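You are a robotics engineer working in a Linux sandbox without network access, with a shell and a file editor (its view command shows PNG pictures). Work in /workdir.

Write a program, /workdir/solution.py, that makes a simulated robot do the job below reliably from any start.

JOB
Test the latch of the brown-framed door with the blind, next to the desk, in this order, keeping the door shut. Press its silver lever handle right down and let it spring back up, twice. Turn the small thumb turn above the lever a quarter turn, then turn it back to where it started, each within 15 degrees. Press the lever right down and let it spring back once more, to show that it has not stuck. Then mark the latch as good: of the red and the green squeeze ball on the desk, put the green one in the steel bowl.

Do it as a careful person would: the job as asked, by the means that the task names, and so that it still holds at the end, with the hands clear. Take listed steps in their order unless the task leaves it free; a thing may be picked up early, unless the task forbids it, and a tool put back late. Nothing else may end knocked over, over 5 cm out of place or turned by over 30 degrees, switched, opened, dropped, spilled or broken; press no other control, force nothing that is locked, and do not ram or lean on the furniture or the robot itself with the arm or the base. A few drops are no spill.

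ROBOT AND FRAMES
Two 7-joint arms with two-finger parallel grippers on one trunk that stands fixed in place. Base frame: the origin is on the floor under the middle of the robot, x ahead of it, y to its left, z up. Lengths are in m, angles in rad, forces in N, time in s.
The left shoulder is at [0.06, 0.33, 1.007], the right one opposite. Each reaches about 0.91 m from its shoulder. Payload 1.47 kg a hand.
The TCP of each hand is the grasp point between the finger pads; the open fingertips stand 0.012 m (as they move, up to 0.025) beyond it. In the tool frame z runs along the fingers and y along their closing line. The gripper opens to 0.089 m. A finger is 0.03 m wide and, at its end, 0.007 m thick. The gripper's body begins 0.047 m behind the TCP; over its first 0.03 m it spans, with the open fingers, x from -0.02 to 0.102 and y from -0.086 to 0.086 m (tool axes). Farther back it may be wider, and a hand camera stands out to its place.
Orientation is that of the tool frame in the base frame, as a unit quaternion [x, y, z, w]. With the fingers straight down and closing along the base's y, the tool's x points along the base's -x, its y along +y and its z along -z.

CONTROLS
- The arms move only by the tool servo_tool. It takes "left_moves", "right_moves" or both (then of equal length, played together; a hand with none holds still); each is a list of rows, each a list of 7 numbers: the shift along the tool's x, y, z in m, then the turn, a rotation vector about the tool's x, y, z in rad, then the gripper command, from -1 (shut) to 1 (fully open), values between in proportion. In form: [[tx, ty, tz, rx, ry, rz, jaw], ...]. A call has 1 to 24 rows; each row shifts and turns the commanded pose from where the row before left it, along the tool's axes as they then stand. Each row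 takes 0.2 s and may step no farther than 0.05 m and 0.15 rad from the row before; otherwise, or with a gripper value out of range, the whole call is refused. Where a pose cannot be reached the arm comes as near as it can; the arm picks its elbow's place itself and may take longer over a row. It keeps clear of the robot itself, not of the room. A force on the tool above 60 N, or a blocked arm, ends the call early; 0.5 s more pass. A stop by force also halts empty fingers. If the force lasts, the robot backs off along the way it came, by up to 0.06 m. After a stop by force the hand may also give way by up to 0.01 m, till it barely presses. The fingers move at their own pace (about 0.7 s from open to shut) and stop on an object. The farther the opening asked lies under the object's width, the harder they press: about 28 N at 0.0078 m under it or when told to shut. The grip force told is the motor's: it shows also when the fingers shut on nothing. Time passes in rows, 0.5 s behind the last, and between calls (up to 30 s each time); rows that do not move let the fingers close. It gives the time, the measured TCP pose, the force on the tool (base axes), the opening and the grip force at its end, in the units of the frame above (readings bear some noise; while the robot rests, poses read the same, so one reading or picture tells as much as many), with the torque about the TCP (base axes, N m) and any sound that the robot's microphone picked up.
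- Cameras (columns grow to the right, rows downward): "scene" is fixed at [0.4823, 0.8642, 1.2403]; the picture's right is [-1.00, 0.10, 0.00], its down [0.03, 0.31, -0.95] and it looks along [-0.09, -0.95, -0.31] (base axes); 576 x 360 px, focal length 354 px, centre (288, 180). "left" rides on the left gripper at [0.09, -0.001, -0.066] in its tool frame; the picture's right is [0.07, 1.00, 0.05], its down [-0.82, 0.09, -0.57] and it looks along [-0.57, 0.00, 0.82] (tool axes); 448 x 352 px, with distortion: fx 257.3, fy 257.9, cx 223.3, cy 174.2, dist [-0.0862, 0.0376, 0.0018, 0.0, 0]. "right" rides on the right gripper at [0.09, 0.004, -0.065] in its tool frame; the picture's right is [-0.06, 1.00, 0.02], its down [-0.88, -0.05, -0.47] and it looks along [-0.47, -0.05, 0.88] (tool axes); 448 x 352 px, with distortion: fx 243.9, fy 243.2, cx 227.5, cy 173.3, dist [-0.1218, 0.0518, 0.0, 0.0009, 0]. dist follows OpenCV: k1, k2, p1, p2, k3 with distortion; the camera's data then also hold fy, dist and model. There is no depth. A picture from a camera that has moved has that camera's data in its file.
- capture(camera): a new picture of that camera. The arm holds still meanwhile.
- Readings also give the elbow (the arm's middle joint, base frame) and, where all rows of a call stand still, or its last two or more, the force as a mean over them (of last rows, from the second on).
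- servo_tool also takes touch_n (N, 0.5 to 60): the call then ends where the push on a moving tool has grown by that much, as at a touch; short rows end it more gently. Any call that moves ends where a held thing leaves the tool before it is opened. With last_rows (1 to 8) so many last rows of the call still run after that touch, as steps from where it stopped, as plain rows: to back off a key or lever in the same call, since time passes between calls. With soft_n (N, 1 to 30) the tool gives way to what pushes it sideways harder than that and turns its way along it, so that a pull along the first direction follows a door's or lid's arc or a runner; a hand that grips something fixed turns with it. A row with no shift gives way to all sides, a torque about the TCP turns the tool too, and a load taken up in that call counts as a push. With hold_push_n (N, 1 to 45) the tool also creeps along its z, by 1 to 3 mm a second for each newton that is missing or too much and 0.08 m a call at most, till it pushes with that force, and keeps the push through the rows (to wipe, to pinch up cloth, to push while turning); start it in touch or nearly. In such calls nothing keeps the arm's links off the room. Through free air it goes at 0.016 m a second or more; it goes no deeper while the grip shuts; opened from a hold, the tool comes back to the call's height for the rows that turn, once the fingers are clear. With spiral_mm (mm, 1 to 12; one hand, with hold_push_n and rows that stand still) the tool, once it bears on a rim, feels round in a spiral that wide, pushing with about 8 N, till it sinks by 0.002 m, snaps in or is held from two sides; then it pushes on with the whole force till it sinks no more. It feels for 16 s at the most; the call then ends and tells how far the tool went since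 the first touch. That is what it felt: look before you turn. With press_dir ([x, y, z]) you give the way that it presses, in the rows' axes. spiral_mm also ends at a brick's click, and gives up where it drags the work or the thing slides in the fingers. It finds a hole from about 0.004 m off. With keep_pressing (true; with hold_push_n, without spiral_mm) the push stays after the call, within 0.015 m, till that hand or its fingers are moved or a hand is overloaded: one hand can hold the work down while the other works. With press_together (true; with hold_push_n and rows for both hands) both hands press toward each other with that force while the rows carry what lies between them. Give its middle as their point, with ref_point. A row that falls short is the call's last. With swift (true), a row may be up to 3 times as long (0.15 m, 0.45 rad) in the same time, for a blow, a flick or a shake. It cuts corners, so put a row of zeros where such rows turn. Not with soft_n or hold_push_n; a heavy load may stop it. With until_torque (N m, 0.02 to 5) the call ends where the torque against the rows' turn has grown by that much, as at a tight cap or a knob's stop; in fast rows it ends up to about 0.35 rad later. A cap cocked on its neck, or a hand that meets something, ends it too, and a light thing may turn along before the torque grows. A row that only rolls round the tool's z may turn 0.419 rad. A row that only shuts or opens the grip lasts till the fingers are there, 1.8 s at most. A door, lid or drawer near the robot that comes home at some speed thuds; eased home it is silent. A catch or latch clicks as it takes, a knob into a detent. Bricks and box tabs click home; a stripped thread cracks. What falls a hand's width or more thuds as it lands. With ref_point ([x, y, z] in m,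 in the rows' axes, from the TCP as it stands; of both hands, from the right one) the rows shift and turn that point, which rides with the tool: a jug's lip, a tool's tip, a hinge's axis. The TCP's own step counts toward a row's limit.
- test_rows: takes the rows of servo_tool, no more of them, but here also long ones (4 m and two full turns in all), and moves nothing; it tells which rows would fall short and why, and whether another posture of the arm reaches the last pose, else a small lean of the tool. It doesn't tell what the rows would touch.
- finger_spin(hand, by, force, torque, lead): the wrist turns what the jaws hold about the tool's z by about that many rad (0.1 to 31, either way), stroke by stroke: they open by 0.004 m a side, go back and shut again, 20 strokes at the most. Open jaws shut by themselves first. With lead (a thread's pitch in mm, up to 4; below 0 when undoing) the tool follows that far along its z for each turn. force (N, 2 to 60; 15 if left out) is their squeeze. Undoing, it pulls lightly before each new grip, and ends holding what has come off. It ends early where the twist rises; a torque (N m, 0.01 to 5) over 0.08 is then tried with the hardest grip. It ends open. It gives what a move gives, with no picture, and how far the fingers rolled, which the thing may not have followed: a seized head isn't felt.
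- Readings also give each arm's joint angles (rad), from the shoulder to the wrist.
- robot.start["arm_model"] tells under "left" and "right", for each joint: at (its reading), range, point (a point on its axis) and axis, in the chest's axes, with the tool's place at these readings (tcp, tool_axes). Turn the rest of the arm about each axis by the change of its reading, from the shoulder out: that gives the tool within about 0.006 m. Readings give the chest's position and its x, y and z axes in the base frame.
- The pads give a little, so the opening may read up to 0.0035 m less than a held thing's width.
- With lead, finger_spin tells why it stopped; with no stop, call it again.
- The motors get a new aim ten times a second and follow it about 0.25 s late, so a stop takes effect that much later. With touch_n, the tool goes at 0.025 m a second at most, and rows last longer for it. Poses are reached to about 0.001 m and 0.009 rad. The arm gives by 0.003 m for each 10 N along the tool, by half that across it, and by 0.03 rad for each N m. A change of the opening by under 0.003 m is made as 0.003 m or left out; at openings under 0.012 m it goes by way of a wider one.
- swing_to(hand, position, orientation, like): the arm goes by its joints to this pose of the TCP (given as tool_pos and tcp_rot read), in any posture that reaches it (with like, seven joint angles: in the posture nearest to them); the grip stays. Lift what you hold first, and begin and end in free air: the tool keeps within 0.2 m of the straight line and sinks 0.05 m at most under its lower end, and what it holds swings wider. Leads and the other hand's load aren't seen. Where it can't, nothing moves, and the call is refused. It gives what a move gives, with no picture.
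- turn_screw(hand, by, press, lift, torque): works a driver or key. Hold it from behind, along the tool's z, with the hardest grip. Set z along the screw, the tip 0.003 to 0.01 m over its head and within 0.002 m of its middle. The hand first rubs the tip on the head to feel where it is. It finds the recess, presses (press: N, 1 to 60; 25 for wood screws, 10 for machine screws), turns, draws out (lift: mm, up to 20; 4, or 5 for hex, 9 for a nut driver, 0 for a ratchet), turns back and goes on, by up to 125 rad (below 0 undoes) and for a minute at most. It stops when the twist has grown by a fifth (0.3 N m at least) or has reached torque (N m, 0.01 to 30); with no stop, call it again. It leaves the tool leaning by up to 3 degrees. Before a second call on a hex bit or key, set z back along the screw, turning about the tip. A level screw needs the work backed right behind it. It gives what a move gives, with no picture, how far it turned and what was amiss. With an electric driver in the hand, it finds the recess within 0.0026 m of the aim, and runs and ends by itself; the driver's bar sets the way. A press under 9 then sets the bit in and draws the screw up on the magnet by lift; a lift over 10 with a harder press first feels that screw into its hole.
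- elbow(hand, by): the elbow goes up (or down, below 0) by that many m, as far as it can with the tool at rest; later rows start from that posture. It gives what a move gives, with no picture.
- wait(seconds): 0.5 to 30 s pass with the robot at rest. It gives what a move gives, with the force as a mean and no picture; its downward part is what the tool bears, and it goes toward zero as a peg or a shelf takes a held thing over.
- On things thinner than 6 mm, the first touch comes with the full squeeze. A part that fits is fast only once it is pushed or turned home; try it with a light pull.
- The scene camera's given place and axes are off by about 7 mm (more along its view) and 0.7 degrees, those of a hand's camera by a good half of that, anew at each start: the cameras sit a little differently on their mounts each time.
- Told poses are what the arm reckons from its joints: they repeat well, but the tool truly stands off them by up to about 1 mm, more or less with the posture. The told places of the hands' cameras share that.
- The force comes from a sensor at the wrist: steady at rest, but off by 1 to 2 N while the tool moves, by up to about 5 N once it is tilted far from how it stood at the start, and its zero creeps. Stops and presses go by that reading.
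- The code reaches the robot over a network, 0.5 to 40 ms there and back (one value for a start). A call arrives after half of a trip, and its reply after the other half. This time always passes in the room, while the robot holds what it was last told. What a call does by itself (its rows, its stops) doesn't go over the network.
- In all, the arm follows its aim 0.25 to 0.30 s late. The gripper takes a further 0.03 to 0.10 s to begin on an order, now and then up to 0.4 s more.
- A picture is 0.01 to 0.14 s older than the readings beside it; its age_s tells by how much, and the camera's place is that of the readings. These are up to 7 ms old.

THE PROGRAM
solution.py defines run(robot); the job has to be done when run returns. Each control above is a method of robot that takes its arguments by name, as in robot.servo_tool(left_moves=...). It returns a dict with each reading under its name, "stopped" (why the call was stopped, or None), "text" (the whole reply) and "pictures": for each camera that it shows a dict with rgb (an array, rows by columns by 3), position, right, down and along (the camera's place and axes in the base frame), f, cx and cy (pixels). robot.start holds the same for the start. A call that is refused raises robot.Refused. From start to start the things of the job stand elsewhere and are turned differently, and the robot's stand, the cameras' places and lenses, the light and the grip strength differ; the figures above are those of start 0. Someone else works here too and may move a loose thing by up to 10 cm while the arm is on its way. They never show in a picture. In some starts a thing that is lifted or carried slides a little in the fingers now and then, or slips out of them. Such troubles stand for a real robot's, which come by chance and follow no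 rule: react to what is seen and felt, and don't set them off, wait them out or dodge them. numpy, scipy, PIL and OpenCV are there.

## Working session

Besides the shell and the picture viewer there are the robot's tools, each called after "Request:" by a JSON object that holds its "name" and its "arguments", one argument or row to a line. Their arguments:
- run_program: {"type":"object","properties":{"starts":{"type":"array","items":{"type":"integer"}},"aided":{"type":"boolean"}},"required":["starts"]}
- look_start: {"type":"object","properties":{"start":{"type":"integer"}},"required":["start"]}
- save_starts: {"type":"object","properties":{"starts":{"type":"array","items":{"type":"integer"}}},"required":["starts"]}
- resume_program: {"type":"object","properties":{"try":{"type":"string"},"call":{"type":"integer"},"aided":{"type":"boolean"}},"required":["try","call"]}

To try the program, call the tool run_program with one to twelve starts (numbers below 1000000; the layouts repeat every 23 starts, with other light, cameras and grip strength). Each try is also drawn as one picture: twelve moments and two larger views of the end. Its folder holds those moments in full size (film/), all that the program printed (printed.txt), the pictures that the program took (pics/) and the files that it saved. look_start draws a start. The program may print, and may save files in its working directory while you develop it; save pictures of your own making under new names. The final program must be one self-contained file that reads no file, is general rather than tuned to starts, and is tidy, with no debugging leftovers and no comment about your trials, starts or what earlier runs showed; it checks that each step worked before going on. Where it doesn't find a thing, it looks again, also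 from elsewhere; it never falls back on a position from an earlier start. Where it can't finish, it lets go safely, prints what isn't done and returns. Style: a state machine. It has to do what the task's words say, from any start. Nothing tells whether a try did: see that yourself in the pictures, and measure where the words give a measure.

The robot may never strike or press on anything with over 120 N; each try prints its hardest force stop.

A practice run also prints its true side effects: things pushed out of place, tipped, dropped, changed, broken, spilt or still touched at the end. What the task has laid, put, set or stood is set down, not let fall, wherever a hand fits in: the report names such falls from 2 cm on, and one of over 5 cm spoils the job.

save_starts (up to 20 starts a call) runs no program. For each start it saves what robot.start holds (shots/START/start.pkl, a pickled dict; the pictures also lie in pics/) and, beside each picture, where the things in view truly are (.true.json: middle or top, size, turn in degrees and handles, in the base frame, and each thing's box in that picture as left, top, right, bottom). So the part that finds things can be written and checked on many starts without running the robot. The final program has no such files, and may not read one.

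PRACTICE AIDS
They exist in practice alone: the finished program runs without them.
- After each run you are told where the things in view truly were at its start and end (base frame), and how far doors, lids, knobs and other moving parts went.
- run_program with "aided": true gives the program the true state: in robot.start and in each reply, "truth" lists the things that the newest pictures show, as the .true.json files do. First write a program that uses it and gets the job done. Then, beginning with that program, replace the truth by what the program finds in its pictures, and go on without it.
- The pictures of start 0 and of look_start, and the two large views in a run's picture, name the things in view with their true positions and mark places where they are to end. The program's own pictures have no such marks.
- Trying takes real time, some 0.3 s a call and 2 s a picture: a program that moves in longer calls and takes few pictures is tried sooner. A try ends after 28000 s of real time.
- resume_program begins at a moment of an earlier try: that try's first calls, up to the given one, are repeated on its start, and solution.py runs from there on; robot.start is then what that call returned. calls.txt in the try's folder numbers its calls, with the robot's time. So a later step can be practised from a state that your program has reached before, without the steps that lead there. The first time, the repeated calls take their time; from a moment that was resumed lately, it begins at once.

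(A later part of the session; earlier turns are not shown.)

View /workdir/dev/m.png

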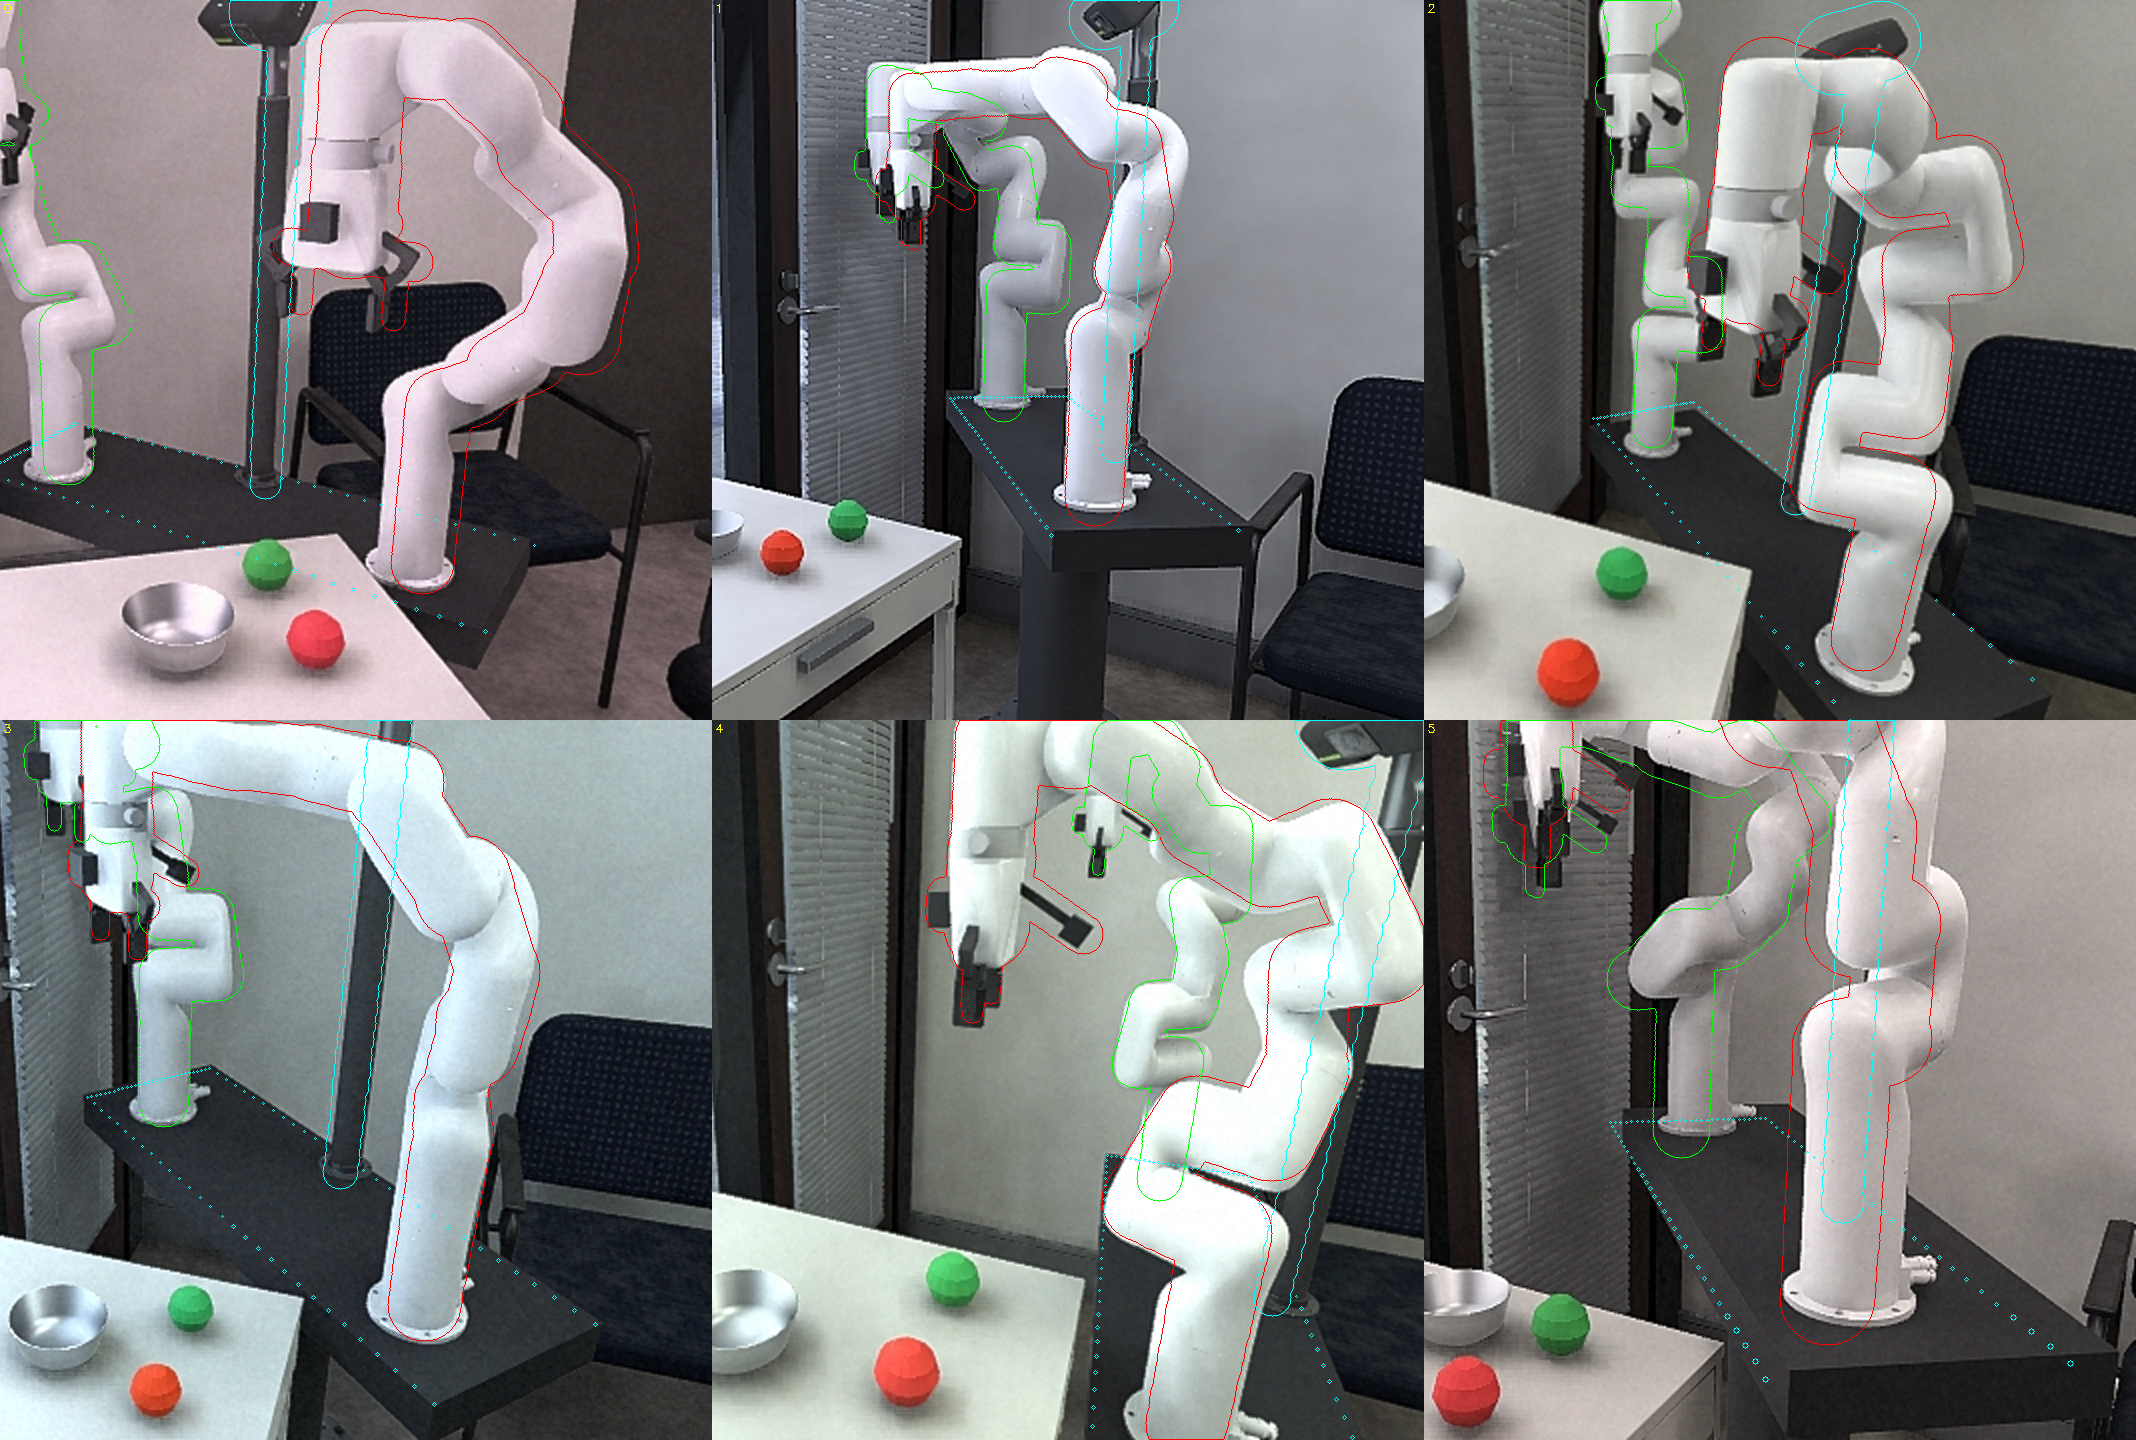

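```bash
mkdir -p /workdir/dev/parts && cd /workdir/dev/parts && cat > 00_head.py <<'E'
"""Test the door latch (lever twice, thumb turn there and back, lever once), then put the green ball in the bowl."""

import itertools

import cv2
import numpy as np
from scipy import ndimage, optimize
from scipy.spatial.transform import Rotation

HANDS = ("left", "right")
UP = np.array([0.0, 0.0, 1.0])
FULL_OPENING = 0.089


# ---------------------------------------------------------------- geometry

def unit(v):
    v = np.asarray(v, float)
    return v / np.linalg.norm(v, axis=-1, keepdims=True)


def turn(axis, angle):
    return Rotation.from_rotvec(unit(axis) * angle).as_matrix()


def rotvec(matrix):
    return Rotation.from_matrix(matrix).as_rotvec()


def heading(yaw):
    return np.array([np.cos(yaw), np.sin(yaw), 0.0])


def axes_from(z, x_hint):
    """Rotation matrix with the given z axis and its x axis as near to x_hint as can be."""
    z = unit(z)
    y = unit(np.cross(z, x_hint))
    return np.column_stack([np.cross(y, z), y, z])


def other(hand):
    return HANDS[1 - HANDS.index(hand)]


E
cat > 10_arm.py <<'E'
# ---------------------------------------------------------------- arm model and planning

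# Capsules round the right arm's links with all joints at zero: link, ends (from the shoulder), radius.
LINK_CAPSULES = [
    (0, (0, 0, -0.25), (0, 0, 0), 0.048),
    (1, (0, 0, 0), (0, 0.09, 0), 0.048),
    (2, (0, 0.095, 0), (0, 0.085, 0.115), 0.043),
    (2, (0, 0.08, 0.115), (0, 0, 0.115), 0.047),
    (2, (0, 0, 0.115), (0, 0, 0.2), 0.047),
    (3, (0, 0, 0.2), (0.0525, 0, 0.293), 0.046),
    (3, (0.0525, 0.005, 0.293), (0.0525, -0.08, 0.293), 0.046),
    (4, (0.0525, -0.085, 0.293), (-0.025, -0.075, 0.385), 0.041),
    (4, (-0.025, -0.07, 0.385), (-0.025, 0, 0.385), 0.044),
    (4, (-0.025, 0, 0.385), (-0.025, 0, 0.48), 0.042),
    (5, (-0.025, 0, 0.48), (-0.025, -0.05, 0.55), 0.039),
    (5, (-0.025, -0.05, 0.55), (-0.025, -0.05, 0.6355), 0.041),
    (6, (-0.025, 0, 0.6355), (-0.101, 0, 0.63), 0.042),
    (6, (-0.101, 0, 0.63), (-0.101, 0, 0.72), 0.042),
]
# Capsules round the hand, in the tool frame: body, camera, plug, knuckles and open fingers.
HAND_CAPSULES = [
    ((0, 0, -0.15), (0, 0, -0.085), 0.045),
    ((0.04, 0, -0.11), (0.092, 0, -0.07), 0.022),
    ((-0.045, 0, -0.115), (-0.045, 0, -0.09), 0.02),
    ((0, 0.066, -0.065), (0, -0.066, -0.065), 0.021),
    ((0, 0.046, -0.035), (0, 0.046, 0), 0.016),
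    ((0, -0.046, -0.035), (0, -0.046, 0), 0.016),
    ((0, 0, -0.02), (0, 0, 0.01), 0.016),
]
# The robot's mast and head, and the plate that carries the arms, in the base frame.
TRUNK_CAPSULES = [((-0.085, 0, 0.74), (-0.085, 0, 1.5), 0.035), ((-0.1, 0, 1.55), (-0.02, 0, 1.53), 0.075)]
TRUNK_PLATE = (np.array([0.01, 0.0, 0.37]), np.array([0.155, 0.46, 0.37]))


def beads(a, b, radius):
    """Centres of spheres that fill a capsule."""
    count = int(np.ceil(np.linalg.norm(np.subtract(b, a)) / radius)) + 1
    return np.linspace(a, b, max(count, 2))


def box_distance(points, centre, half):
    d = np.abs(points - centre) - half
    return np.linalg.norm(np.maximum(d, 0), axis=-1) + np.minimum(d.max(-1), 0)


def sphere_distance(points, centres, radii):
    """Distance of each point from the nearest of the spheres."""
    squared = (points ** 2).sum(-1)[..., None] + (centres ** 2).sum(-1) - 2 * points @ centres.T
    return (np.sqrt(np.maximum(squared, 0)) - radii).min(-1)


class Arm:
    """Kinematics and a sphere model of one arm. Joint angles come as arrays of shape (n, 7)."""

    def __init__(self, hand, start):
        model = start["arm_model"][hand]
        chest = np.array(start["chest position"])
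        self.hand = hand
        self.low, self.high = np.array(model["range"]).T
        self.axes, self.points = unit(model["axis"]), np.array(model["point"]) + chest
        rot, shift = (a[0] for a in self.frames(-np.array([model["at"]])))
        self.axes = np.einsum("kij,kj->ki", rot[:7], self.axes)
        self.points = np.einsum("kij,kj->ki", rot[:7], self.points) + shift[:7]
        self.tcp = rot[7] @ (np.array(model["tcp"]) + chest) + shift[7]
        self.tool_axes = Rotation.from_matrix(rot[7] @ np.array(model["tool_axes"]).T).as_matrix()

        mirror = np.array([1, -1 if hand == "left" else 1, 1])
        spheres = [(link, self.points[0] + c * mirror, r) for link, a, b, r in LINK_CAPSULES for c in beads(a, b, r)]
        spheres += [(7, self.tcp + self.tool_axes @ c, r) for a, b, r in HAND_CAPSULES for c in beads(a, b, r)]
        self.link, self.centres, self.radii = (np.array(column) for column in zip(*spheres))

    def frames(self, q):
        rot, shift = np.tile(np.eye(3), (len(q), 8, 1, 1)), np.zeros((len(q), 8, 3))
        for j, (axis, point) in enumerate(zip(self.axes, self.points)):
            k = np.cross(np.eye(3), axis)
            step = np.eye(3) + np.sin(q[:, j, None, None]) * k + (1 - np.cos(q[:, j, None, None])) * (k @ k)
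            rot[:, j + 1] = rot[:, j] @ step
            shift[:, j + 1] = shift[:, j] + (rot[:, j] - rot[:, j + 1]) @ point
        return rot, shift

    def tool(self, q):
        rot, shift = self.frames(q)
        return rot[:, 7] @ self.tcp + shift[:, 7], rot[:, 7] @ self.tool_axes

    def spheres(self, q):
        rot, shift = self.frames(q)
        return np.einsum("nsij,sj->nsi", rot[:, self.link], self.centres) + shift[:, self.link]

    def jacobian(self, q):
        """Tool position, tool axes and the Jacobian, in which a radian counts as 0.25 m."""
        rot, shift = self.frames(q)
        tcp = rot[:, 7] @ self.tcp + shift[:, 7]
        axes = np.einsum("nkij,kj->nki", rot[:, :7], self.axes)
        points = np.einsum("nkij,kj->nki", rot[:, :7], self.points) + shift[:, :7]
        columns = np.concatenate([np.cross(axes, tcp[:, None] - points), 0.25 * axes], axis=2)
        return tcp, rot[:, 7] @ self.tool_axes, columns.transpose(0, 2, 1)

    def solve(self, position, axes, seeds, steps=40):
        """Joint angles near each seed that give the pose, and which of them do reach it."""
        q = np.array(seeds, float)
        for _ in range(steps):
            tcp, rot, jac = self.jacobian(q)
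            error = np.hstack([position - tcp, 0.25 * rotvec(axes @ rot.transpose(0, 2, 1))])
            reached = np.linalg.norm(error, axis=1) < 1e-3
            if reached.all():
                break
            gram = jac @ jac.transpose(0, 2, 1) + 2e-4 * np.eye(6)
            step = np.einsum("nij,ni->nj", jac, np.linalg.solve(gram, error[..., None])[..., 0])
            step /= np.maximum(1, np.abs(step).max(1, keepdims=True) / 0.5)
            q = np.clip(q + step, self.low + 0.03, self.high - 0.03)
        return q, reached

    def random(self, rng, count):
        return rng.uniform(self.low + 0.15, self.high - 0.15, (count, 7))

    def ease(self, q):
        """From 0 at a joint's end or a singular posture to 1 well away from both."""
        to_limit = np.minimum(q - self.low, self.high - q).min(1)
        agility = np.linalg.svd(self.jacobian(q)[2], compute_uv=False)[:, -1]
        return np.minimum(1, np.minimum(to_limit / 0.4, agility / 0.07))

    def self_clearance(self, centres):
        gaps = []
        for near, far in ((self.link <= 3, self.link >= 6), (self.link <= 1, self.link == 5)):
            gaps.append(self._least_gap(centres, near, far))
        gaps.append(self._least_gap(centres, (self.link == 4) | (self.link == 5), self.link == 7) + 0.015)
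        return np.min(gaps, axis=0)

    def _least_gap(self, centres, first, second):
        distance = np.linalg.norm(centres[:, first, None] - centres[:, None, second], axis=-1)
        return (distance - self.radii[first, None] - self.radii[second]).min((1, 2))


class Planner:
    """Postures and joint paths for one arm that keep off the robot and off the given obstacles.

    An obstacle is a function that gives the distance of points from it.
    """

    def __init__(self, arm, obstacles):
        self.arm, self.obstacles = arm, obstacles
        self.rng = np.random.default_rng(0)
        trunk = [(c, r) for a, b, r in TRUNK_CAPSULES for c in beads(a, b, r)]
        self.trunk = [np.array(column) for column in zip(*trunk)]

    def clearance(self, q):
        centres = self.arm.spheres(q)
        distances = [sphere_distance(centres, *self.trunk), box_distance(centres, *TRUNK_PLATE)]
        distances += [obstacle(centres) for obstacle in self.obstacles]
        gaps = (np.min(distances, axis=0) - self.arm.radii)[:, self.arm.link > 0]
        return np.minimum(gaps.min(1), self.arm.self_clearance(centres) + 0.01)

    def follow(self, q, poses):
        """Lead postures through tool poses: those that get through, with their least clearance and ease."""
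        first, gap, ease = q, self.clearance(q), self.arm.ease(q)
        for position, axes in poses:
            if not len(q):
                break
            new, reached = self.arm.solve(position, axes, q, 12)
            keep = reached & (np.abs(new - q).max(1) < 1.2)
            first, q, gap, ease = first[keep], new[keep], gap[keep], ease[keep]
            if len(q):
                gap, ease = np.minimum(gap, self.clearance(q)), np.minimum(ease, self.arm.ease(q))
        return first, gap, ease

    def postures(self, poses, now, count=120, travel_cost=0.04):
        """(merit, joint angles), best first, of postures at the first pose from which the others can be done."""
        seeds = np.vstack([now, now + self.rng.normal(0, 0.5, (count // 3, 7)), self.arm.random(self.rng, count)])
        q, reached = self.arm.solve(*poses[0], seeds)
        if not reached.any():
            return []
        q, gap, ease = self.follow(q[reached], poses[1:])
        merit = np.minimum(gap / 0.06, 1) + ease - travel_cost * np.linalg.norm(q - now, axis=1)
        return [(merit[i], q[i]) for i in np.argsort(-merit) if gap[i] > 0.012 and ease[i] > 0.15]

    def path(self, start, goal):
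        """Corners of a free joint path from start to goal, or None."""
        ends = np.array([start, goal])
        end_gaps = self.clearance(ends)
        for margin in (0.045, 0.03, 0.015):
            def free_part(a, b, margin=margin):
                q = np.linspace(a, b, int(np.abs(b - a).max() / 0.04) + 2)
                from_ends = np.linalg.norm(q[:, None] - ends, axis=-1)
                needed = np.minimum(margin, (end_gaps - 0.003 + 0.02 * from_ends).min(1))
                blocked = np.flatnonzero(self.clearance(q) < needed)
                return (b, True) if not len(blocked) else (q[max(blocked[0] - 3, 0)], False)

            corners = self._connect(start, goal, free_part)
            if corners:
                return self._shorten(corners, free_part)
        return None

    def _connect(self, start, goal, free_part):
        """Two random trees that grow toward each other."""
        if free_part(start, goal)[1]:
            return [start, goal]
        trees = [[[start]], [[goal]]]

        def grow(tree, target, reach):
            branch = tree[int(np.argmin(np.linalg.norm([b[-1] - target for b in tree], axis=1)))]
            way = target - branch[-1]
            tip, arrived = free_part(branch[-1], branch[-1] + way * min(1, reach / (np.linalg.norm(way) + 1e-9)))
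            if arrived or np.abs(tip - branch[-1]).max() > 0.03:
                tree.append(branch + [tip])
                return tree[-1], arrived
            return branch, False

        for attempt in range(700):
            side = attempt % 2
            target = start + self.rng.uniform() * (goal - start) + self.rng.normal(0, 0.4 + attempt / 400, 7)
            mine, _ = grow(trees[side], np.clip(target, self.arm.low + 0.15, self.arm.high - 0.15), 1.0)
            theirs, joined = grow(trees[1 - side], mine[-1], np.inf)
            if joined:
                corners = mine + theirs[-2::-1]
                return corners[::-1] if side else corners
        return None

    def _shorten(self, corners, free_part):
        for _ in range(4):
            i = 0
            while i < len(corners) - 2:
                if free_part(corners[i], corners[i + 2])[1]:
                    del corners[i + 1]
                    continue
                nearer = 0.7 * corners[i + 1] + 0.15 * (corners[i] + corners[i + 2])
                if free_part(corners[i], nearer)[1] and free_part(nearer, corners[i + 2])[1]:
                    corners[i + 1] = nearer
                i += 1
        return corners


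E
cd .. && cat > common.py <<'E'
import pickle,json,glob,numpy as np,time,sys,os
np.set_printoptions(precision=3,suppress=True,linewidth=170)
def load(g,parts=None):
    for f in sorted(glob.glob('/workdir/dev/parts/*.py')):
        if parts is None or os.path.basename(f)[:2] in parts: exec(compile(open(f).read(),f,'exec'),g)
def shot(s):
    T={}
    for c in ['scene','left','right']:
        for t in json.load(open(f'/workdir/shots/{s}/pics/000_{c}.true.json'))['things']: T[t['name']]=t
    return pickle.load(open(f'/workdir/shots/{s}/start.pkl','rb')),T
E
cat > t1.py <<'E'
from common import *
load(globals())
for s in range(20):
    st,T=shot(s)
    arms={h:Arm(h,st) for h in HANDS}
    L=T['courtyard door lever'];n=unit(L['axis']);P=np.array(L['pivot']);U=np.array(T['courtyard door thumb turn']['pivot']);u=np.cross(n,UP)
    desk=T['steel finger bath bowl']['foot_top_z'][0]
    def door(p):
        d=(P-p)@n-0.015
        return np.where(np.linalg.norm(p-P,axis=-1)<.2,1,d)
    obs=[door,lambda p:0.65-(p-P)@u,lambda p:p[...,2]-desk]
    R=axes_from(n,UP)
    poses=[(U-.12*n,R),(U-.01*n,R),(U-.01*n,turn(n,.8)@R),(U-.01*n,turn(n,1.6)@R),(U-.01*n,turn(n,.8)@R),(U-.08*n,R),(P+.085*u-.045*n+.03*UP,R),(P+.08*u-.045*n-.04*UP,turn(n,.7)@R)]
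    out=[]
    for h in HANDS:
        a=arms[h];q=np.array(st[h+'_joint angles']);pl=Planner(a,obs)
        t=time.time();r=pl.postures(poses,q)
        o=f'{h} fkerr {np.linalg.norm(a.tool(q[None])[0]-st[h+"_tool_pos"]):.4f} gap0 {pl.clearance(q[None])[0]:.3f} door {((P-a.spheres(q[None])[0])@n-a.radii).min():.3f} n={len(r)}'
        if r:
            _,g,e=pl.follow(r[0][1][None],poses)
            o+=f' m={r[0][0]:.2f} g={g[0]:.3f} e={e[0]:.2f} {r[0][1].round(1)}'
        print(s,o,f'{time.time()-t:.1f}s')
E
python3 t1.py
```

```text
0 left fkerr 0.0009 gap0 0.072 door 0.274 n=8 m=1.79 g=0.072 e=1.00 [ 0.3  0.6  1.1  1.9 -2.5  1.1  2.2] 0.1s
0 right fkerr 0.0003 gap0 0.009 door 0.024 n=0 0.1s
1 left fkerr 0.0004 gap0 0.072 door 0.174 n=28 m=1.66 g=0.072 e=0.89 [ 1.4  0.4 -0.   2.  -2.4  1.   2.7] 0.1s
1 right fkerr 0.0003 gap0 0.003 door 0.018 n=0 0.1s
2 left fkerr 0.0008 gap0 0.072 door 0.422 n=0 0.1s
2 right fkerr 0.0005 gap0 0.072 door 0.280 n=3 m=0.95 g=0.054 e=0.23 [ 0.6 -0.8 -0.2  2.9  1.3 -1.4 -1.1] 0.1s
3 left fkerr 0.0008 gap0 0.072 door 0.196 n=28 m=1.77 g=0.072 e=0.99 [ 0.3  0.4  1.1  2.3 -2.5  1.3  2.4] 0.1s
3 right fkerr 0.0004 gap0 -0.006 door 0.009 n=0 0.1s
4 left fkerr 0.0005 gap0 0.072 door 0.519 n=9 m=1.78 g=0.072 e=1.00 [ 0.4  0.3  1.2  1.7 -2.2  0.8  2. ] 0.1s
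4 right fkerr 0.0002 gap0 0.072 door 0.088 n=0 0.1s
5 left fkerr 0.0001 gap0 0.072 door 0.491 n=9 m=1.68 g=0.072 e=0.90 [ 0.3  1.1  1.9  1.9 -2.6  1.4  1.4] 0.1s
5 right fkerr 0.0004 gap0 0.071 door 0.097 n=1 m=0.41 g=0.014 e=0.36 [-0.4 -1.2  0.8  2.4  2.5 -1.  -1.8] 0.1s
6 left fkerr 0.0003 gap0 0.072 door 0.425 n=14 m=1.78 g=0.072 e=1.00 [ 0.7  0.4  0.9  1.7 -2.1  0.9  2. ] 0.1s
6 right fkerr 0.0004 gap0 0.058 door 0.073 n=0 0.1s
7 left fkerr 0.0004 gap0 0.072 door 0.788 n=0 0.0s
7 right fkerr 0.0005 gap0 0.072 door 0.340 n=35 m=1.82 g=0.066 e=1.00 [ 0.9  1.2 -2.1  2.5 -0.6 -1.1  1.5] 0.1s
8 left fkerr 0.0009 gap0 0.072 door 0.757 n=0 0.0s
8 right fkerr 0.0007 gap0 0.072 door 0.233 n=46 m=1.69 g=0.062 e=0.85 [-2.2 -1.3  0.8  2.7 -0.9 -1.1  1.7] 0.1s
9 left fkerr 0.0005 gap0 0.072 door 0.583 n=0 0.0s
9 right fkerr 0.0005 gap0 0.069 door 0.253 n=5 m=1.39 g=0.058 e=0.60 [ 0.6 -0.5  0.1  2.5  1.5 -1.4 -1.1] 0.1s
10 left fkerr 0.0004 gap0 0.072 door 0.269 n=23 m=1.85 g=0.068 e=1.00 [ 1.3  0.5 -0.2  2.3  0.4 -1.2 -0.1] 0.1s
10 right fkerr 0.0004 gap0 0.072 door 0.090 n=4 m=1.71 g=0.064 e=0.93 [-1.4 -0.7  2.4  2.2  2.  -1.3 -0.6] 0.1s
11 left fkerr 0.0009 gap0 0.072 door 0.301 n=0 0.0s
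11 right fkerr 0.0001 gap0 0.072 door 0.223 n=0 0.1s
12 left fkerr 0.0005 gap0 0.072 door 0.558 n=0 0.0s
12 right fkerr 0.0006 gap0 0.066 door 0.210 n=3 m=0.86 g=0.041 e=0.36 [ 0.6 -0.6  0.2  2.5  1.7 -1.5 -1.3] 0.1s
13 left fkerr 0.0001 gap0 0.072 door 0.531 n=12 m=1.42 g=0.072 e=0.64 [ 0.5  1.1  1.8  1.5 -2.6  1.3  1.3] 0.1s
13 right fkerr 0.0003 gap0 0.067 door 0.166 n=3 m=0.65 g=0.023 e=0.47 [-0.3 -1.1  0.6  2.4  2.3 -0.9 -1.8] 0.1s
14 left fkerr 0.0004 gap0 0.072 door 0.462 n=0 0.0s
14 right fkerr 0.0004 gap0 0.072 door 0.464 n=32 m=1.83 g=0.072 e=0.98 [-1.6 -1.   1.3  2.  -0.5 -0.4  1.4] 0.1s
15 left fkerr 0.0001 gap0 0.072 door 0.443 n=0 0.0s
15 right fkerr 0.0005 gap0 0.072 door 0.474 n=36 m=1.81 g=0.072 e=0.95 [-1.5 -0.8  1.3  2.  -0.4 -0.4  1.2] 0.1s
16 left fkerr 0.0005 gap0 0.072 door 0.213 n=24 m=1.79 g=0.072 e=1.00 [ 1.3  0.2  0.2  2.  -2.3  0.9  2.5] 0.1s
16 right fkerr 0.0002 gap0 0.005 door 0.020 n=0 0.1s
17 left fkerr 0.0009 gap0 0.072 door 0.435 n=0 0.0s
17 right fkerr 0.0002 gap0 0.072 door 0.420 n=41 m=1.81 g=0.067 e=1.00 [-0.5  0.5  1.3  2.   0.7 -1.1 -1. ] 0.1s
18 left fkerr 0.0002 gap0 0.072 door 0.531 n=11 m=1.60 g=0.072 e=0.81 [ 0.9  0.3  0.7  1.5 -2.   0.7  1.9] 0.1s
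18 right fkerr 0.0004 gap0 0.069 door 0.137 n=1 m=0.52 g=0.017 e=0.44 [-0.3 -1.2  0.7  2.4  2.3 -0.9 -1.8] 0.1s
19 left fkerr 0.0010 gap0 0.072 door 0.330 n=28 m=1.86 g=0.072 e=1.00 [ 0.   0.7  1.   2.   0.2 -1.  -0.7] 0.1s
19 right fkerr 0.0005 gap0 0.023 door 0.045 n=12 m=1.60 g=0.072 e=0.82 [-1.6 -1.   2.1  1.5  2.2 -1.  -1.1] 0.1s
```

```bash
cd /workdir/dev && cat > t2.py <<'E'
from common import *
load(globals())
for s in (2,9,11,12,13):
    st,T=shot(s)
    arms={h:Arm(h,st) for h in HANDS}
    L=T['courtyard door lever'];n=unit(L['axis']);P=np.array(L['pivot']);U=np.array(T['courtyard door thumb turn']['pivot']);u=np.cross(n,UP)
    desk=T['steel finger bath bowl']['foot_top_z'][0]
    def door(p):
        d=(P-p)@n-0.015
        return np.where(np.linalg.norm(p-P,axis=-1)<.2,1,d)
    obs=[door,lambda p:0.65-(p-P)@u,lambda p:p[...,2]-desk]
    for h in HANDS:
      for cam in (1,-1):
        for tilt in (0,.25,-.25,.5,-.5):
            R=turn(u,-tilt)@axes_from(n,cam*UP)
            poses=[(U-.06*n,R),(U-.01*n,R)]+[(U-.01*n,turn(n,a)@R) for a in (.4,.8,1.2,1.6)]
            a=arms[h];q=np.array(st[h+'_joint angles']);pl=Planner(a,obs)
            r=pl.postures(poses,q,400,0)
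            if r:
                _,g,e=pl.follow(r[0][1][None],poses)
                print(s,h,cam,tilt,len(r),f' m={r[0][0]:.2f} g={g[0]:.3f} e={e[0]:.2f} {r[0][1].round(1)}')
E
python3 t2.py
```

```text
2 right 1 0 102  m=1.90 g=0.064 e=0.90 [ 0.5 -0.7 -0.3  2.8  1.1 -1.2 -1. ]
2 right 1 0.25 108  m=1.94 g=0.064 e=0.94 [ 0.8 -0.8 -0.5  2.6  1.4 -1.3 -1.4]
2 right 1 -0.25 80  m=1.56 g=0.060 e=0.56 [-0.  -0.4 -0.1  2.9  0.6 -1.4 -0.4]
2 right 1 0.5 116  m=1.67 g=0.040 e=1.00 [-1.6 -1.4  0.6  2.6  1.1  0.9 -0.6]
2 right 1 -0.5 33  m=1.44 g=0.059 e=0.45 [ 1.2  1.  -1.8  3.   0.4 -1.4  0.8]
2 right -1 0 138  m=1.92 g=0.072 e=0.92 [-0.3 -1.1 -0.2  2.8 -2.1  0.5 -1.2]
2 right -1 0.25 112  m=2.00 g=0.072 e=1.00 [ 0.1 -1.2 -0.4  2.7 -1.6  0.8 -1.8]
2 right -1 -0.25 131  m=1.79 g=0.064 e=0.79 [-0.8 -1.1  0.3  2.8 -2.7  0.5 -0.2]
2 right -1 0.5 107  m=1.99 g=0.068 e=1.00 [-1.8 -1.   0.5  2.2 -2.1 -0.9 -0.8]
2 right -1 -0.5 64  m=1.53 g=0.063 e=0.53 [ 2.3  1.  -2.7  2.9 -2.7  0.9 -0. ]
9 right 1 0 69  m=2.00 g=0.070 e=1.00 [ 0.1 -0.4  0.3  2.4  1.5 -1.1 -1.1]
9 right 1 0.25 80  m=1.99 g=0.068 e=0.99 [-0.6 -1.   0.4  2.6 -0.6  0.4  1. ]
9 right 1 -0.25 78  m=2.00 g=0.066 e=1.00 [-0.6 -0.5  0.8  2.6  1.2 -1.  -0.5]
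9 right 1 0.5 118  m=1.67 g=0.040 e=1.00 [-1.7 -1.5  0.6  2.3  1.1  1.2 -0.3]
9 right 1 -0.5 39  m=1.97 g=0.070 e=0.97 [ 1.9  0.9 -1.9  2.8  0.9 -1.   0.1]
9 right -1 0 197  m=2.00 g=0.072 e=1.00 [ 0.8 -1.  -0.3  2.6 -1.9  1.4 -1.5]
9 right -1 0.25 184  m=2.00 g=0.072 e=1.00 [ 0.8 -1.  -0.3  2.5 -1.5  1.4 -1.7]
9 right -1 -0.25 163  m=2.00 g=0.072 e=1.00 [ 0.8 -1.  -0.4  2.8 -2.2  1.5 -1.4]
9 right -1 0.5 150  m=2.00 g=0.072 e=1.00 [ 0.8 -0.9 -0.3  2.3 -1.3  1.4 -1.8]
9 right -1 -0.5 145  m=2.00 g=0.072 e=1.00 [ 2.5  1.  -2.5  2.7 -2.2  0.8 -0.5]
11 right 1 0 45  m=1.42 g=0.060 e=0.42 [ 0.4 -0.3 -0.3  3.   0.9 -1.4 -0.4]
11 right 1 0.25 95  m=1.52 g=0.062 e=0.52 [ 1.2  1.6 -2.5  2.9 -1.3 -1.1  2. ]
11 right 1 -0.25 8  m=1.26 g=0.056 e=0.32 [ 1.4  0.6 -1.4  3.   0.7 -1.4  0.4]
11 right 1 0.5 100  m=1.67 g=0.072 e=0.67 [-0.7 -0.7  0.6  2.5  2.5 -0.4 -2. ]
11 right 1 -0.5 14  m=1.47 g=0.058 e=0.50 [ 1.1  1.2 -1.2  3.   1.  -1.4  0.9]
11 right -1 0 104  m=1.71 g=0.060 e=0.71 [-0.8 -1.   0.5  2.9 -2.5  0.3 -0.3]
11 right -1 0.25 123  m=1.70 g=0.072 e=0.70 [-0.3 -1.  -0.1  2.9 -1.8  0.4 -1.3]
11 right -1 -0.25 27  m=1.39 g=0.064 e=0.39 [ 2.4  1.  -2.5  3.  -2.4  0.7 -0.1]
11 right -1 0.5 111  m=1.84 g=0.072 e=0.83 [ 0.3 -1.1 -0.4  2.8 -1.5  0.9 -1.8]
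11 right -1 -0.5 31  m=1.30 g=0.062 e=0.30 [ 2.1  0.9 -2.   3.  -2.3  1.1  0.1]
12 right 1 0 51  m=2.00 g=0.069 e=1.00 [ 0.2 -0.6  0.3  2.5  1.6 -1.1 -1.2]
12 right 1 0.25 76  m=1.89 g=0.068 e=0.89 [-0.3 -0.7  0.5  2.2  2.2 -0.9 -1.8]
12 right 1 -0.25 32  m=2.00 g=0.066 e=1.00 [-0.3 -0.7  0.6  2.7  1.3 -1.1 -0.8]
12 right 1 0.5 89  m=1.67 g=0.040 e=1.00 [-1.8 -1.6  0.4  2.3  1.1  1.4 -0.4]
12 right 1 -0.5 31  m=1.57 g=0.058 e=0.61 [ 2.3  0.7 -2.2  2.9  0.9 -1.2 -0.2]
12 right -1 0 167  m=2.00 g=0.072 e=1.00 [ 0.8 -1.2 -0.2  2.7 -1.7  1.5 -1.7]
12 right -1 0.25 174  m=2.00 g=0.072 e=1.00 [ 0.8 -1.1 -0.2  2.5 -1.5  1.5 -1.8]
12 right -1 -0.25 108  m=1.94 g=0.072 e=0.94 [-0.3 -1.2  0.2  2.8 -1.8  0.6 -1.2]
12 right -1 0.5 127  m=2.00 g=0.072 e=1.00 [ 0.8 -1.  -0.2  2.3 -1.2  1.6 -1.9]
12 right -1 -0.5 95  m=1.85 g=0.072 e=0.85 [ 2.5  1.3 -2.7  2.8 -2.2  0.5 -0.5]
13 left 1 0 101  m=1.64 g=0.072 e=0.64 [-2.5 -1.2 -1.4  1.2 -2.7  1.2  1.2]
13 left 1 -0.25 67  m=1.59 g=0.072 e=0.59 [ 0.6  0.9  1.3  1.2 -2.7  1.   1.7]
13 right 1 0 43  m=2.00 g=0.068 e=1.00 [ 0.1 -0.8  0.4  2.5  1.8 -1.1 -1.4]
13 right 1 0.25 70  m=2.00 g=0.068 e=1.00 [-0.1 -0.8  0.4  2.2  2.2 -1.1 -1.8]
13 right 1 -0.25 27  m=1.87 g=0.068 e=0.87 [-0.2 -1.   0.6  2.8  1.5 -1.  -1. ]
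13 right 1 0.5 74  m=1.64 g=0.040 e=0.97 [ 0.5 -1.2 -0.   2.4 -1.   1.5  1.1]
13 right 1 -0.5 23  m=1.19 g=0.048 e=0.38 [ 2.6  1.  -2.4  3.   1.1 -1.1 -0.4]
13 right -1 0 120  m=2.00 g=0.072 e=1.00 [ 0.8 -1.4 -0.   2.8 -1.6  1.6 -1.8]
13 right -1 0.25 139  m=2.00 g=0.071 e=1.00 [-0.1 -0.8  0.4  2.2  2.2 -1.   1.3]
13 right -1 -0.25 76  m=1.63 g=0.072 e=0.63 [-0.3 -1.5  0.1  2.9 -1.6  0.6 -1.6]
13 right -1 0.5 96  m=1.97 g=0.071 e=0.97 [ 0.5 -1.2 -0.   2.4 -1.   1.5 -2. ]
13 right -1 -0.5 55  m=1.62 g=0.059 e=0.63 [-0.7 -1.6  0.3  2.9 -2.2  0.3 -0.7]
```

```bash
cd /workdir/dev && cat > parts/20_view.py <<'E'
# ---------------------------------------------------------------- pictures

class View:
    """One picture with its camera. Points are in the base frame, pixels are (column, row)."""

    def __init__(self, picture):
        self.rgb = np.asarray(picture["rgb"], np.float32)
        self.position = np.array(picture["position"], float)
        self.axes = np.column_stack([picture["right"], picture["down"], picture["along"]])
        self.focal = np.array([picture["f"], picture.get("fy", picture["f"])])
        self.centre = np.array([picture["cx"], picture["cy"]]) - 0.5
        self.dist = np.array(picture.get("dist", np.zeros(5)), float)
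        self.size = np.array(self.rgb.shape[1::-1])

    def _distort(self, xy):
        k1, k2, p1, p2, k3 = self.dist
        x, y = xy[..., 0], xy[..., 1]
        r2 = np.minimum(x * x + y * y, 2.5)
        radial = 1 + r2 * (k1 + r2 * (k2 + r2 * k3))
        return np.stack([x * radial + 2 * p1 * x * y + p2 * (r2 + 2 * x * x),
                         y * radial + p1 * (r2 + 2 * y * y) + 2 * p2 * x * y], axis=-1)

    def project(self, points):
        local = (points - self.position) @ self.axes
        xy = np.where(local[..., 2:] > 0.01, local[..., :2] / np.maximum(local[..., 2:], 0.01), 4.0)
        return self._distort(np.clip(xy, -4, 4)) * self.focal + self.centre

    def rays(self, pixels):
        seen = (np.asarray(pixels, float) - self.centre) / self.focal
        xy = seen.copy()
        for _ in range(10):
            xy += seen - self._distort(xy)
        return unit(np.concatenate([xy, np.ones_like(xy[..., :1])], axis=-1) @ self.axes.T)


E
cat > exp_base.py <<'E'
import pickle
np.set_printoptions(precision=4,suppress=True,linewidth=170)
class Rig:
    def __init__(self, robot):
        self.robot=robot; self.last=robot.start
        am=robot.start if 'arm_model' in robot.start else None
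        self.arms={h:Arm(h,am) for h in HANDS}
        self.jaw={h:1.0 for h in HANDS}; self.n=0
        self.T={t['name']:t for t in robot.start['truth']}
    def pose(self,h): return np.array(self.last[h+'_tool_pos']),Rotation.from_quat(self.last[h+'_tcp_rot']).as_matrix()
    def q(self,h): return np.array(self.last[h+'_joint angles'])
    def call(self,name,**k):
        self.last=getattr(self.robot,name)(**k); return self.last
    def look(self,cam,tag=''):
        r=self.call('capture',camera=cam); self.n+=1
        pickle.dump(dict(r),open(f'v{self.n:02d}_{cam}_{tag}.pkl','wb'))
    def move(self,h,p,R,step=.02,**k):
        p0,R0=self.pose(h); w=rotvec(R0.T@R)
        n=int(max(np.linalg.norm(p-p0)/step,np.linalg.norm(w)/.12))+1
        rows=[[*((R0@Rotation.from_rotvec(w*i/n).as_matrix()).T@(p-p0)/n),*(w/n),self.jaw[h]] for i in range(n)]
        for i in range(0,n,24):
            r=self.call('servo_tool',**{h+'_moves':np.array(rows[i:i+24]).tolist()},**k)
            if r['stopped']: break
        return r
    def planner(self,h,obs):
        o=self.arms[other(h)];c=o.spheres(self.q(other(h))[None])[0]
        return Planner(self.arms[h],obs+[lambda p:sphere_distance(p,c,o.radii)])
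    def go(self,h,poses,obs):
        pl=self.planner(h,obs)
        for m,q in pl.postures(poses,self.q(h),300)[:4]:
            path=pl.path(self.q(h),q)
            if path: break
        else: print('no path');return False
        print('go',h,m,np.array(path))
        for a,b in zip(path,path[1:]):
            for q in np.linspace(a,b,int(np.abs(b-a).max()/.5)+2)[1:]:
                p,R=self.arms[h].tool(q[None])
                try: r=self.call('swing_to',hand=h,position=p[0].tolist(),orientation=Rotation.from_matrix(R[0]).as_quat().tolist(),like=q.tolist())
                except self.robot.Refused as e: print('refused',e);return False
                print('  swing',r['t'],r['stopped'],self.q(h)-q,self.pose(h)[0]-p[0])
        return True
E
cat > exp1.py <<'E'
def run(robot):
    g=Rig(robot);T=g.T
    L=T['courtyard door lever'];n=unit(L['axis']);P=np.array(L['pivot']);U=np.array(T['courtyard door thumb turn']['pivot']);u=np.cross(n,UP)
    desk=T['steel finger bath bowl']['foot_top_z'][1]
    obs=[lambda p:(P-p)@n-0.015,lambda p:0.65-(p-P)@u,lambda p:p[...,2]-desk,lambda p:np.linalg.norm(p-P-.06*u,axis=-1)-.06]
    def campose(h,pos,at,up=UP):
        c=robot.start['pictures'][h];R0=Rotation.from_quat(robot.start[h+'_tcp_rot']).as_matrix()
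        o=R0.T@(c['position']-np.array(robot.start[h+'_tool_pos']))
        R=axes_from(at-pos,up)@axes_from(R0.T@c['along'],[1,0,0]).T
        return pos-R@o,R
    if g.go('left',[campose('left',np.array([.25,.15,1.35]),np.array([.55,-.35,1.0]))],obs): g.look('left','far')
    h='right';M=(P+U)/2+.03*u
    for d in (-.2*n+.11*UP,-.13*n-.16*u+.06*UP,-.11*n+.2*UP,-.16*n+.14*u+.06*UP,-.2*n):
        if g.go(h,[campose(h,M+d,M)],obs): g.look(h,'near')
    R=axes_from(n,UP)
    poses=[(U-.08*n,R)]+[(U-.08*n,turn(n,a)@R) for a in (.4,.8,1.2,1.6)]
    if g.go(h,poses,obs):
        g.look(h,'pre')
        for a in (0,0,0.8,1.6,0.8,0):
            r=g.move(h,U-.08*n,turn(n,a)@R);print(a,g.q(h),list(r['pictures']))
        print(r['text'])
        g.jaw[h]=-1;g.move(h,U-.08*n,R);g.call('wait',seconds=1);g.look(h,'shut');g.look('scene')
E
cat parts/00* parts/10* parts/20* exp_base.py exp1.py > ../solution.py
```

```text
(no output)
```

Request:
{"name": "run_program", "arguments": {
  "starts": [8],
  "aided": true
}}

```text
start 8: the program crashed; ended at 8 s after 7 calls; force stops 0; side effects: none; picture: runs/002_start8/film.png
truly, at the start (base frame, m): courtyard door lever middle [0.469, -0.675, 1.124], turned to -0.0 degrees (shut 0.0, open 40.0); courtyard door thumb turn middle [0.557, -0.669, 1.196], turned to -0.0 degrees (shut 0.0, open 90.0); green squeeze ball middle [0.487, 0.011, 0.856]; steel finger bath bowl middle [0.699, -0.107, 0.853], turned 124.0 degrees; courtyard door middle [0.316, -0.925, 1.224], turned to 0.0 degrees (shut 0.0, open 80.0)
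truly, at the end (base frame, m): courtyard door lever middle [0.469, -0.675, 1.124], turned to -0.0 degrees (shut 0.0, open 40.0); courtyard door thumb turn middle [0.557, -0.669, 1.196], turned to -0.0 degrees (shut 0.0, open 90.0); green squeeze ball middle [0.487, 0.011, 0.856]; steel finger bath bowl middle [0.699, -0.107, 0.853], turned 124.0 degrees; courtyard door middle [0.316, -0.925, 1.224], turned to 0.0 degrees (shut 0.0, open 80.0)
truly, parts that move: courtyard door lever turns from 0 (shut) to 40 (open) degrees: -0 at the start, -0 to -0 on the way, -0 at the end; courtyard door thumb turn turns from 0 (shut) to 90 (open) degrees: -0 at the start, -0 to -0 on the way, -0 at the end; courtyard door turns from 0 (shut) to 80 (open) degrees: 0 at the start, 0 to 0 on the way, 0 at the end
go left 1.8387794380828708 [[ 1.103  -0.494  -0.546   1.325  -0.314   2.222  -2.726 ]
 [ 1.1822 -1.1537 -0.1007  2.4916  2.5168 -0.2722 -2.6269]]
  swing 1.5 None [ 0.0048 -0.0031  0.0008  0.0006 -0.0038 -0.0003 -0.0005] [-0.0005  0.      0.0002]
  swing 2.8 None [ 0.0116 -0.0031 -0.0034  0.0001 -0.0086 -0.0016  0.003 ] [-0.0003  0.0001  0.0001]
  swing 4.0 None [ 0.0074 -0.0022 -0.0016  0.0007 -0.0034 -0.0049  0.0045] [-0.     -0.0002  0.0002]
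  swing 5.3 None [-0.0008 -0.0012  0.0011  0.0042  0.0068 -0.0042 -0.002 ] [ 0.0005 -0.0004 -0.0006]
  swing 6.6 None [-0.117   0.0057  0.0319  0.0278 -0.029   0.0885  0.0885] [ 0.0004  0.0008 -0.0005]
  swing 7.9 None [ 0.0218 -0.0143  0.0257  0.0324 -0.1418 -0.0038  0.1609] [-0.0001 -0.0002 -0.0004]
Traceback (most recent call last):
  File "solution.py", line 365, in run
    if g.go(h,[campose(h,M+d,M)],obs): g.look(h,'near')
       ~~~~^^^^^^^^^^^^^^^^^^^^^^^^^^
  File "solution.py", line 339, in go
    pl=self.planner(h,obs)
  File "solution.py", line 336, in planner
    o=self.arms[other(h)];c=o.spheres(self.q(other(h))[None])[0]
                                      ~~~~~~^^^^^^^^^^
  File "solution.py", line 321, in q
    def q(self,h): return np.array(self.last[h+'_joint angles'])
                                   ~~~~~~~~~^^^^^^^^^^^^^^^^^^^
KeyError: 'left_joint angles'
```

```bash
cd /workdir/dev; ls ../runs/002_start8 ../runs/002_start8/*/; cat ../runs/002_start8/calls.txt | cut -c1-300; python3 -c "
import pickle,glob
r=pickle.load(open(glob.glob('../runs/002_start8/**/v01*',recursive=True)[0],'rb'));print(r.keys(),r['text'])"
sed -i 's/self.last=getattr(self.robot,name)(\*\*k); return self.last/self.last={**self.last,**getattr(self.robot,name)(**k)}; return self.last/' exp_base.py; cat parts/00* parts/10* parts/20* exp_base.py exp1.py > ../solution.py
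```

```text
../runs/002_start8:
calls.txt
film
film.png
pics
printed.txt
solution.py
v01_left_far.pkl

../runs/002_start8/film/:
00_0s.png
01_0s.png
02_0s.png
03_5s.png
04_5s.png
05_5s.png
06_5s.png
07_5s.png
08_5s.png
09_8s.png
10_8s.png
11_8s.png

../runs/002_start8/pics/:
000_left.json
000_left.png
000_right.json
000_right.png
000_scene.json
000_scene.png
008_left.json
008_left.png
1 1.5 s swing_to
2 2.8 s swing_to
3 4.0 s swing_to
4 5.3 s swing_to
5 6.6 s swing_to
6 7.9 s swing_to
7 7.9 s capture
dict_keys(['stopped', 'text', 'taken', 'truth', 'pictures']) taken
```

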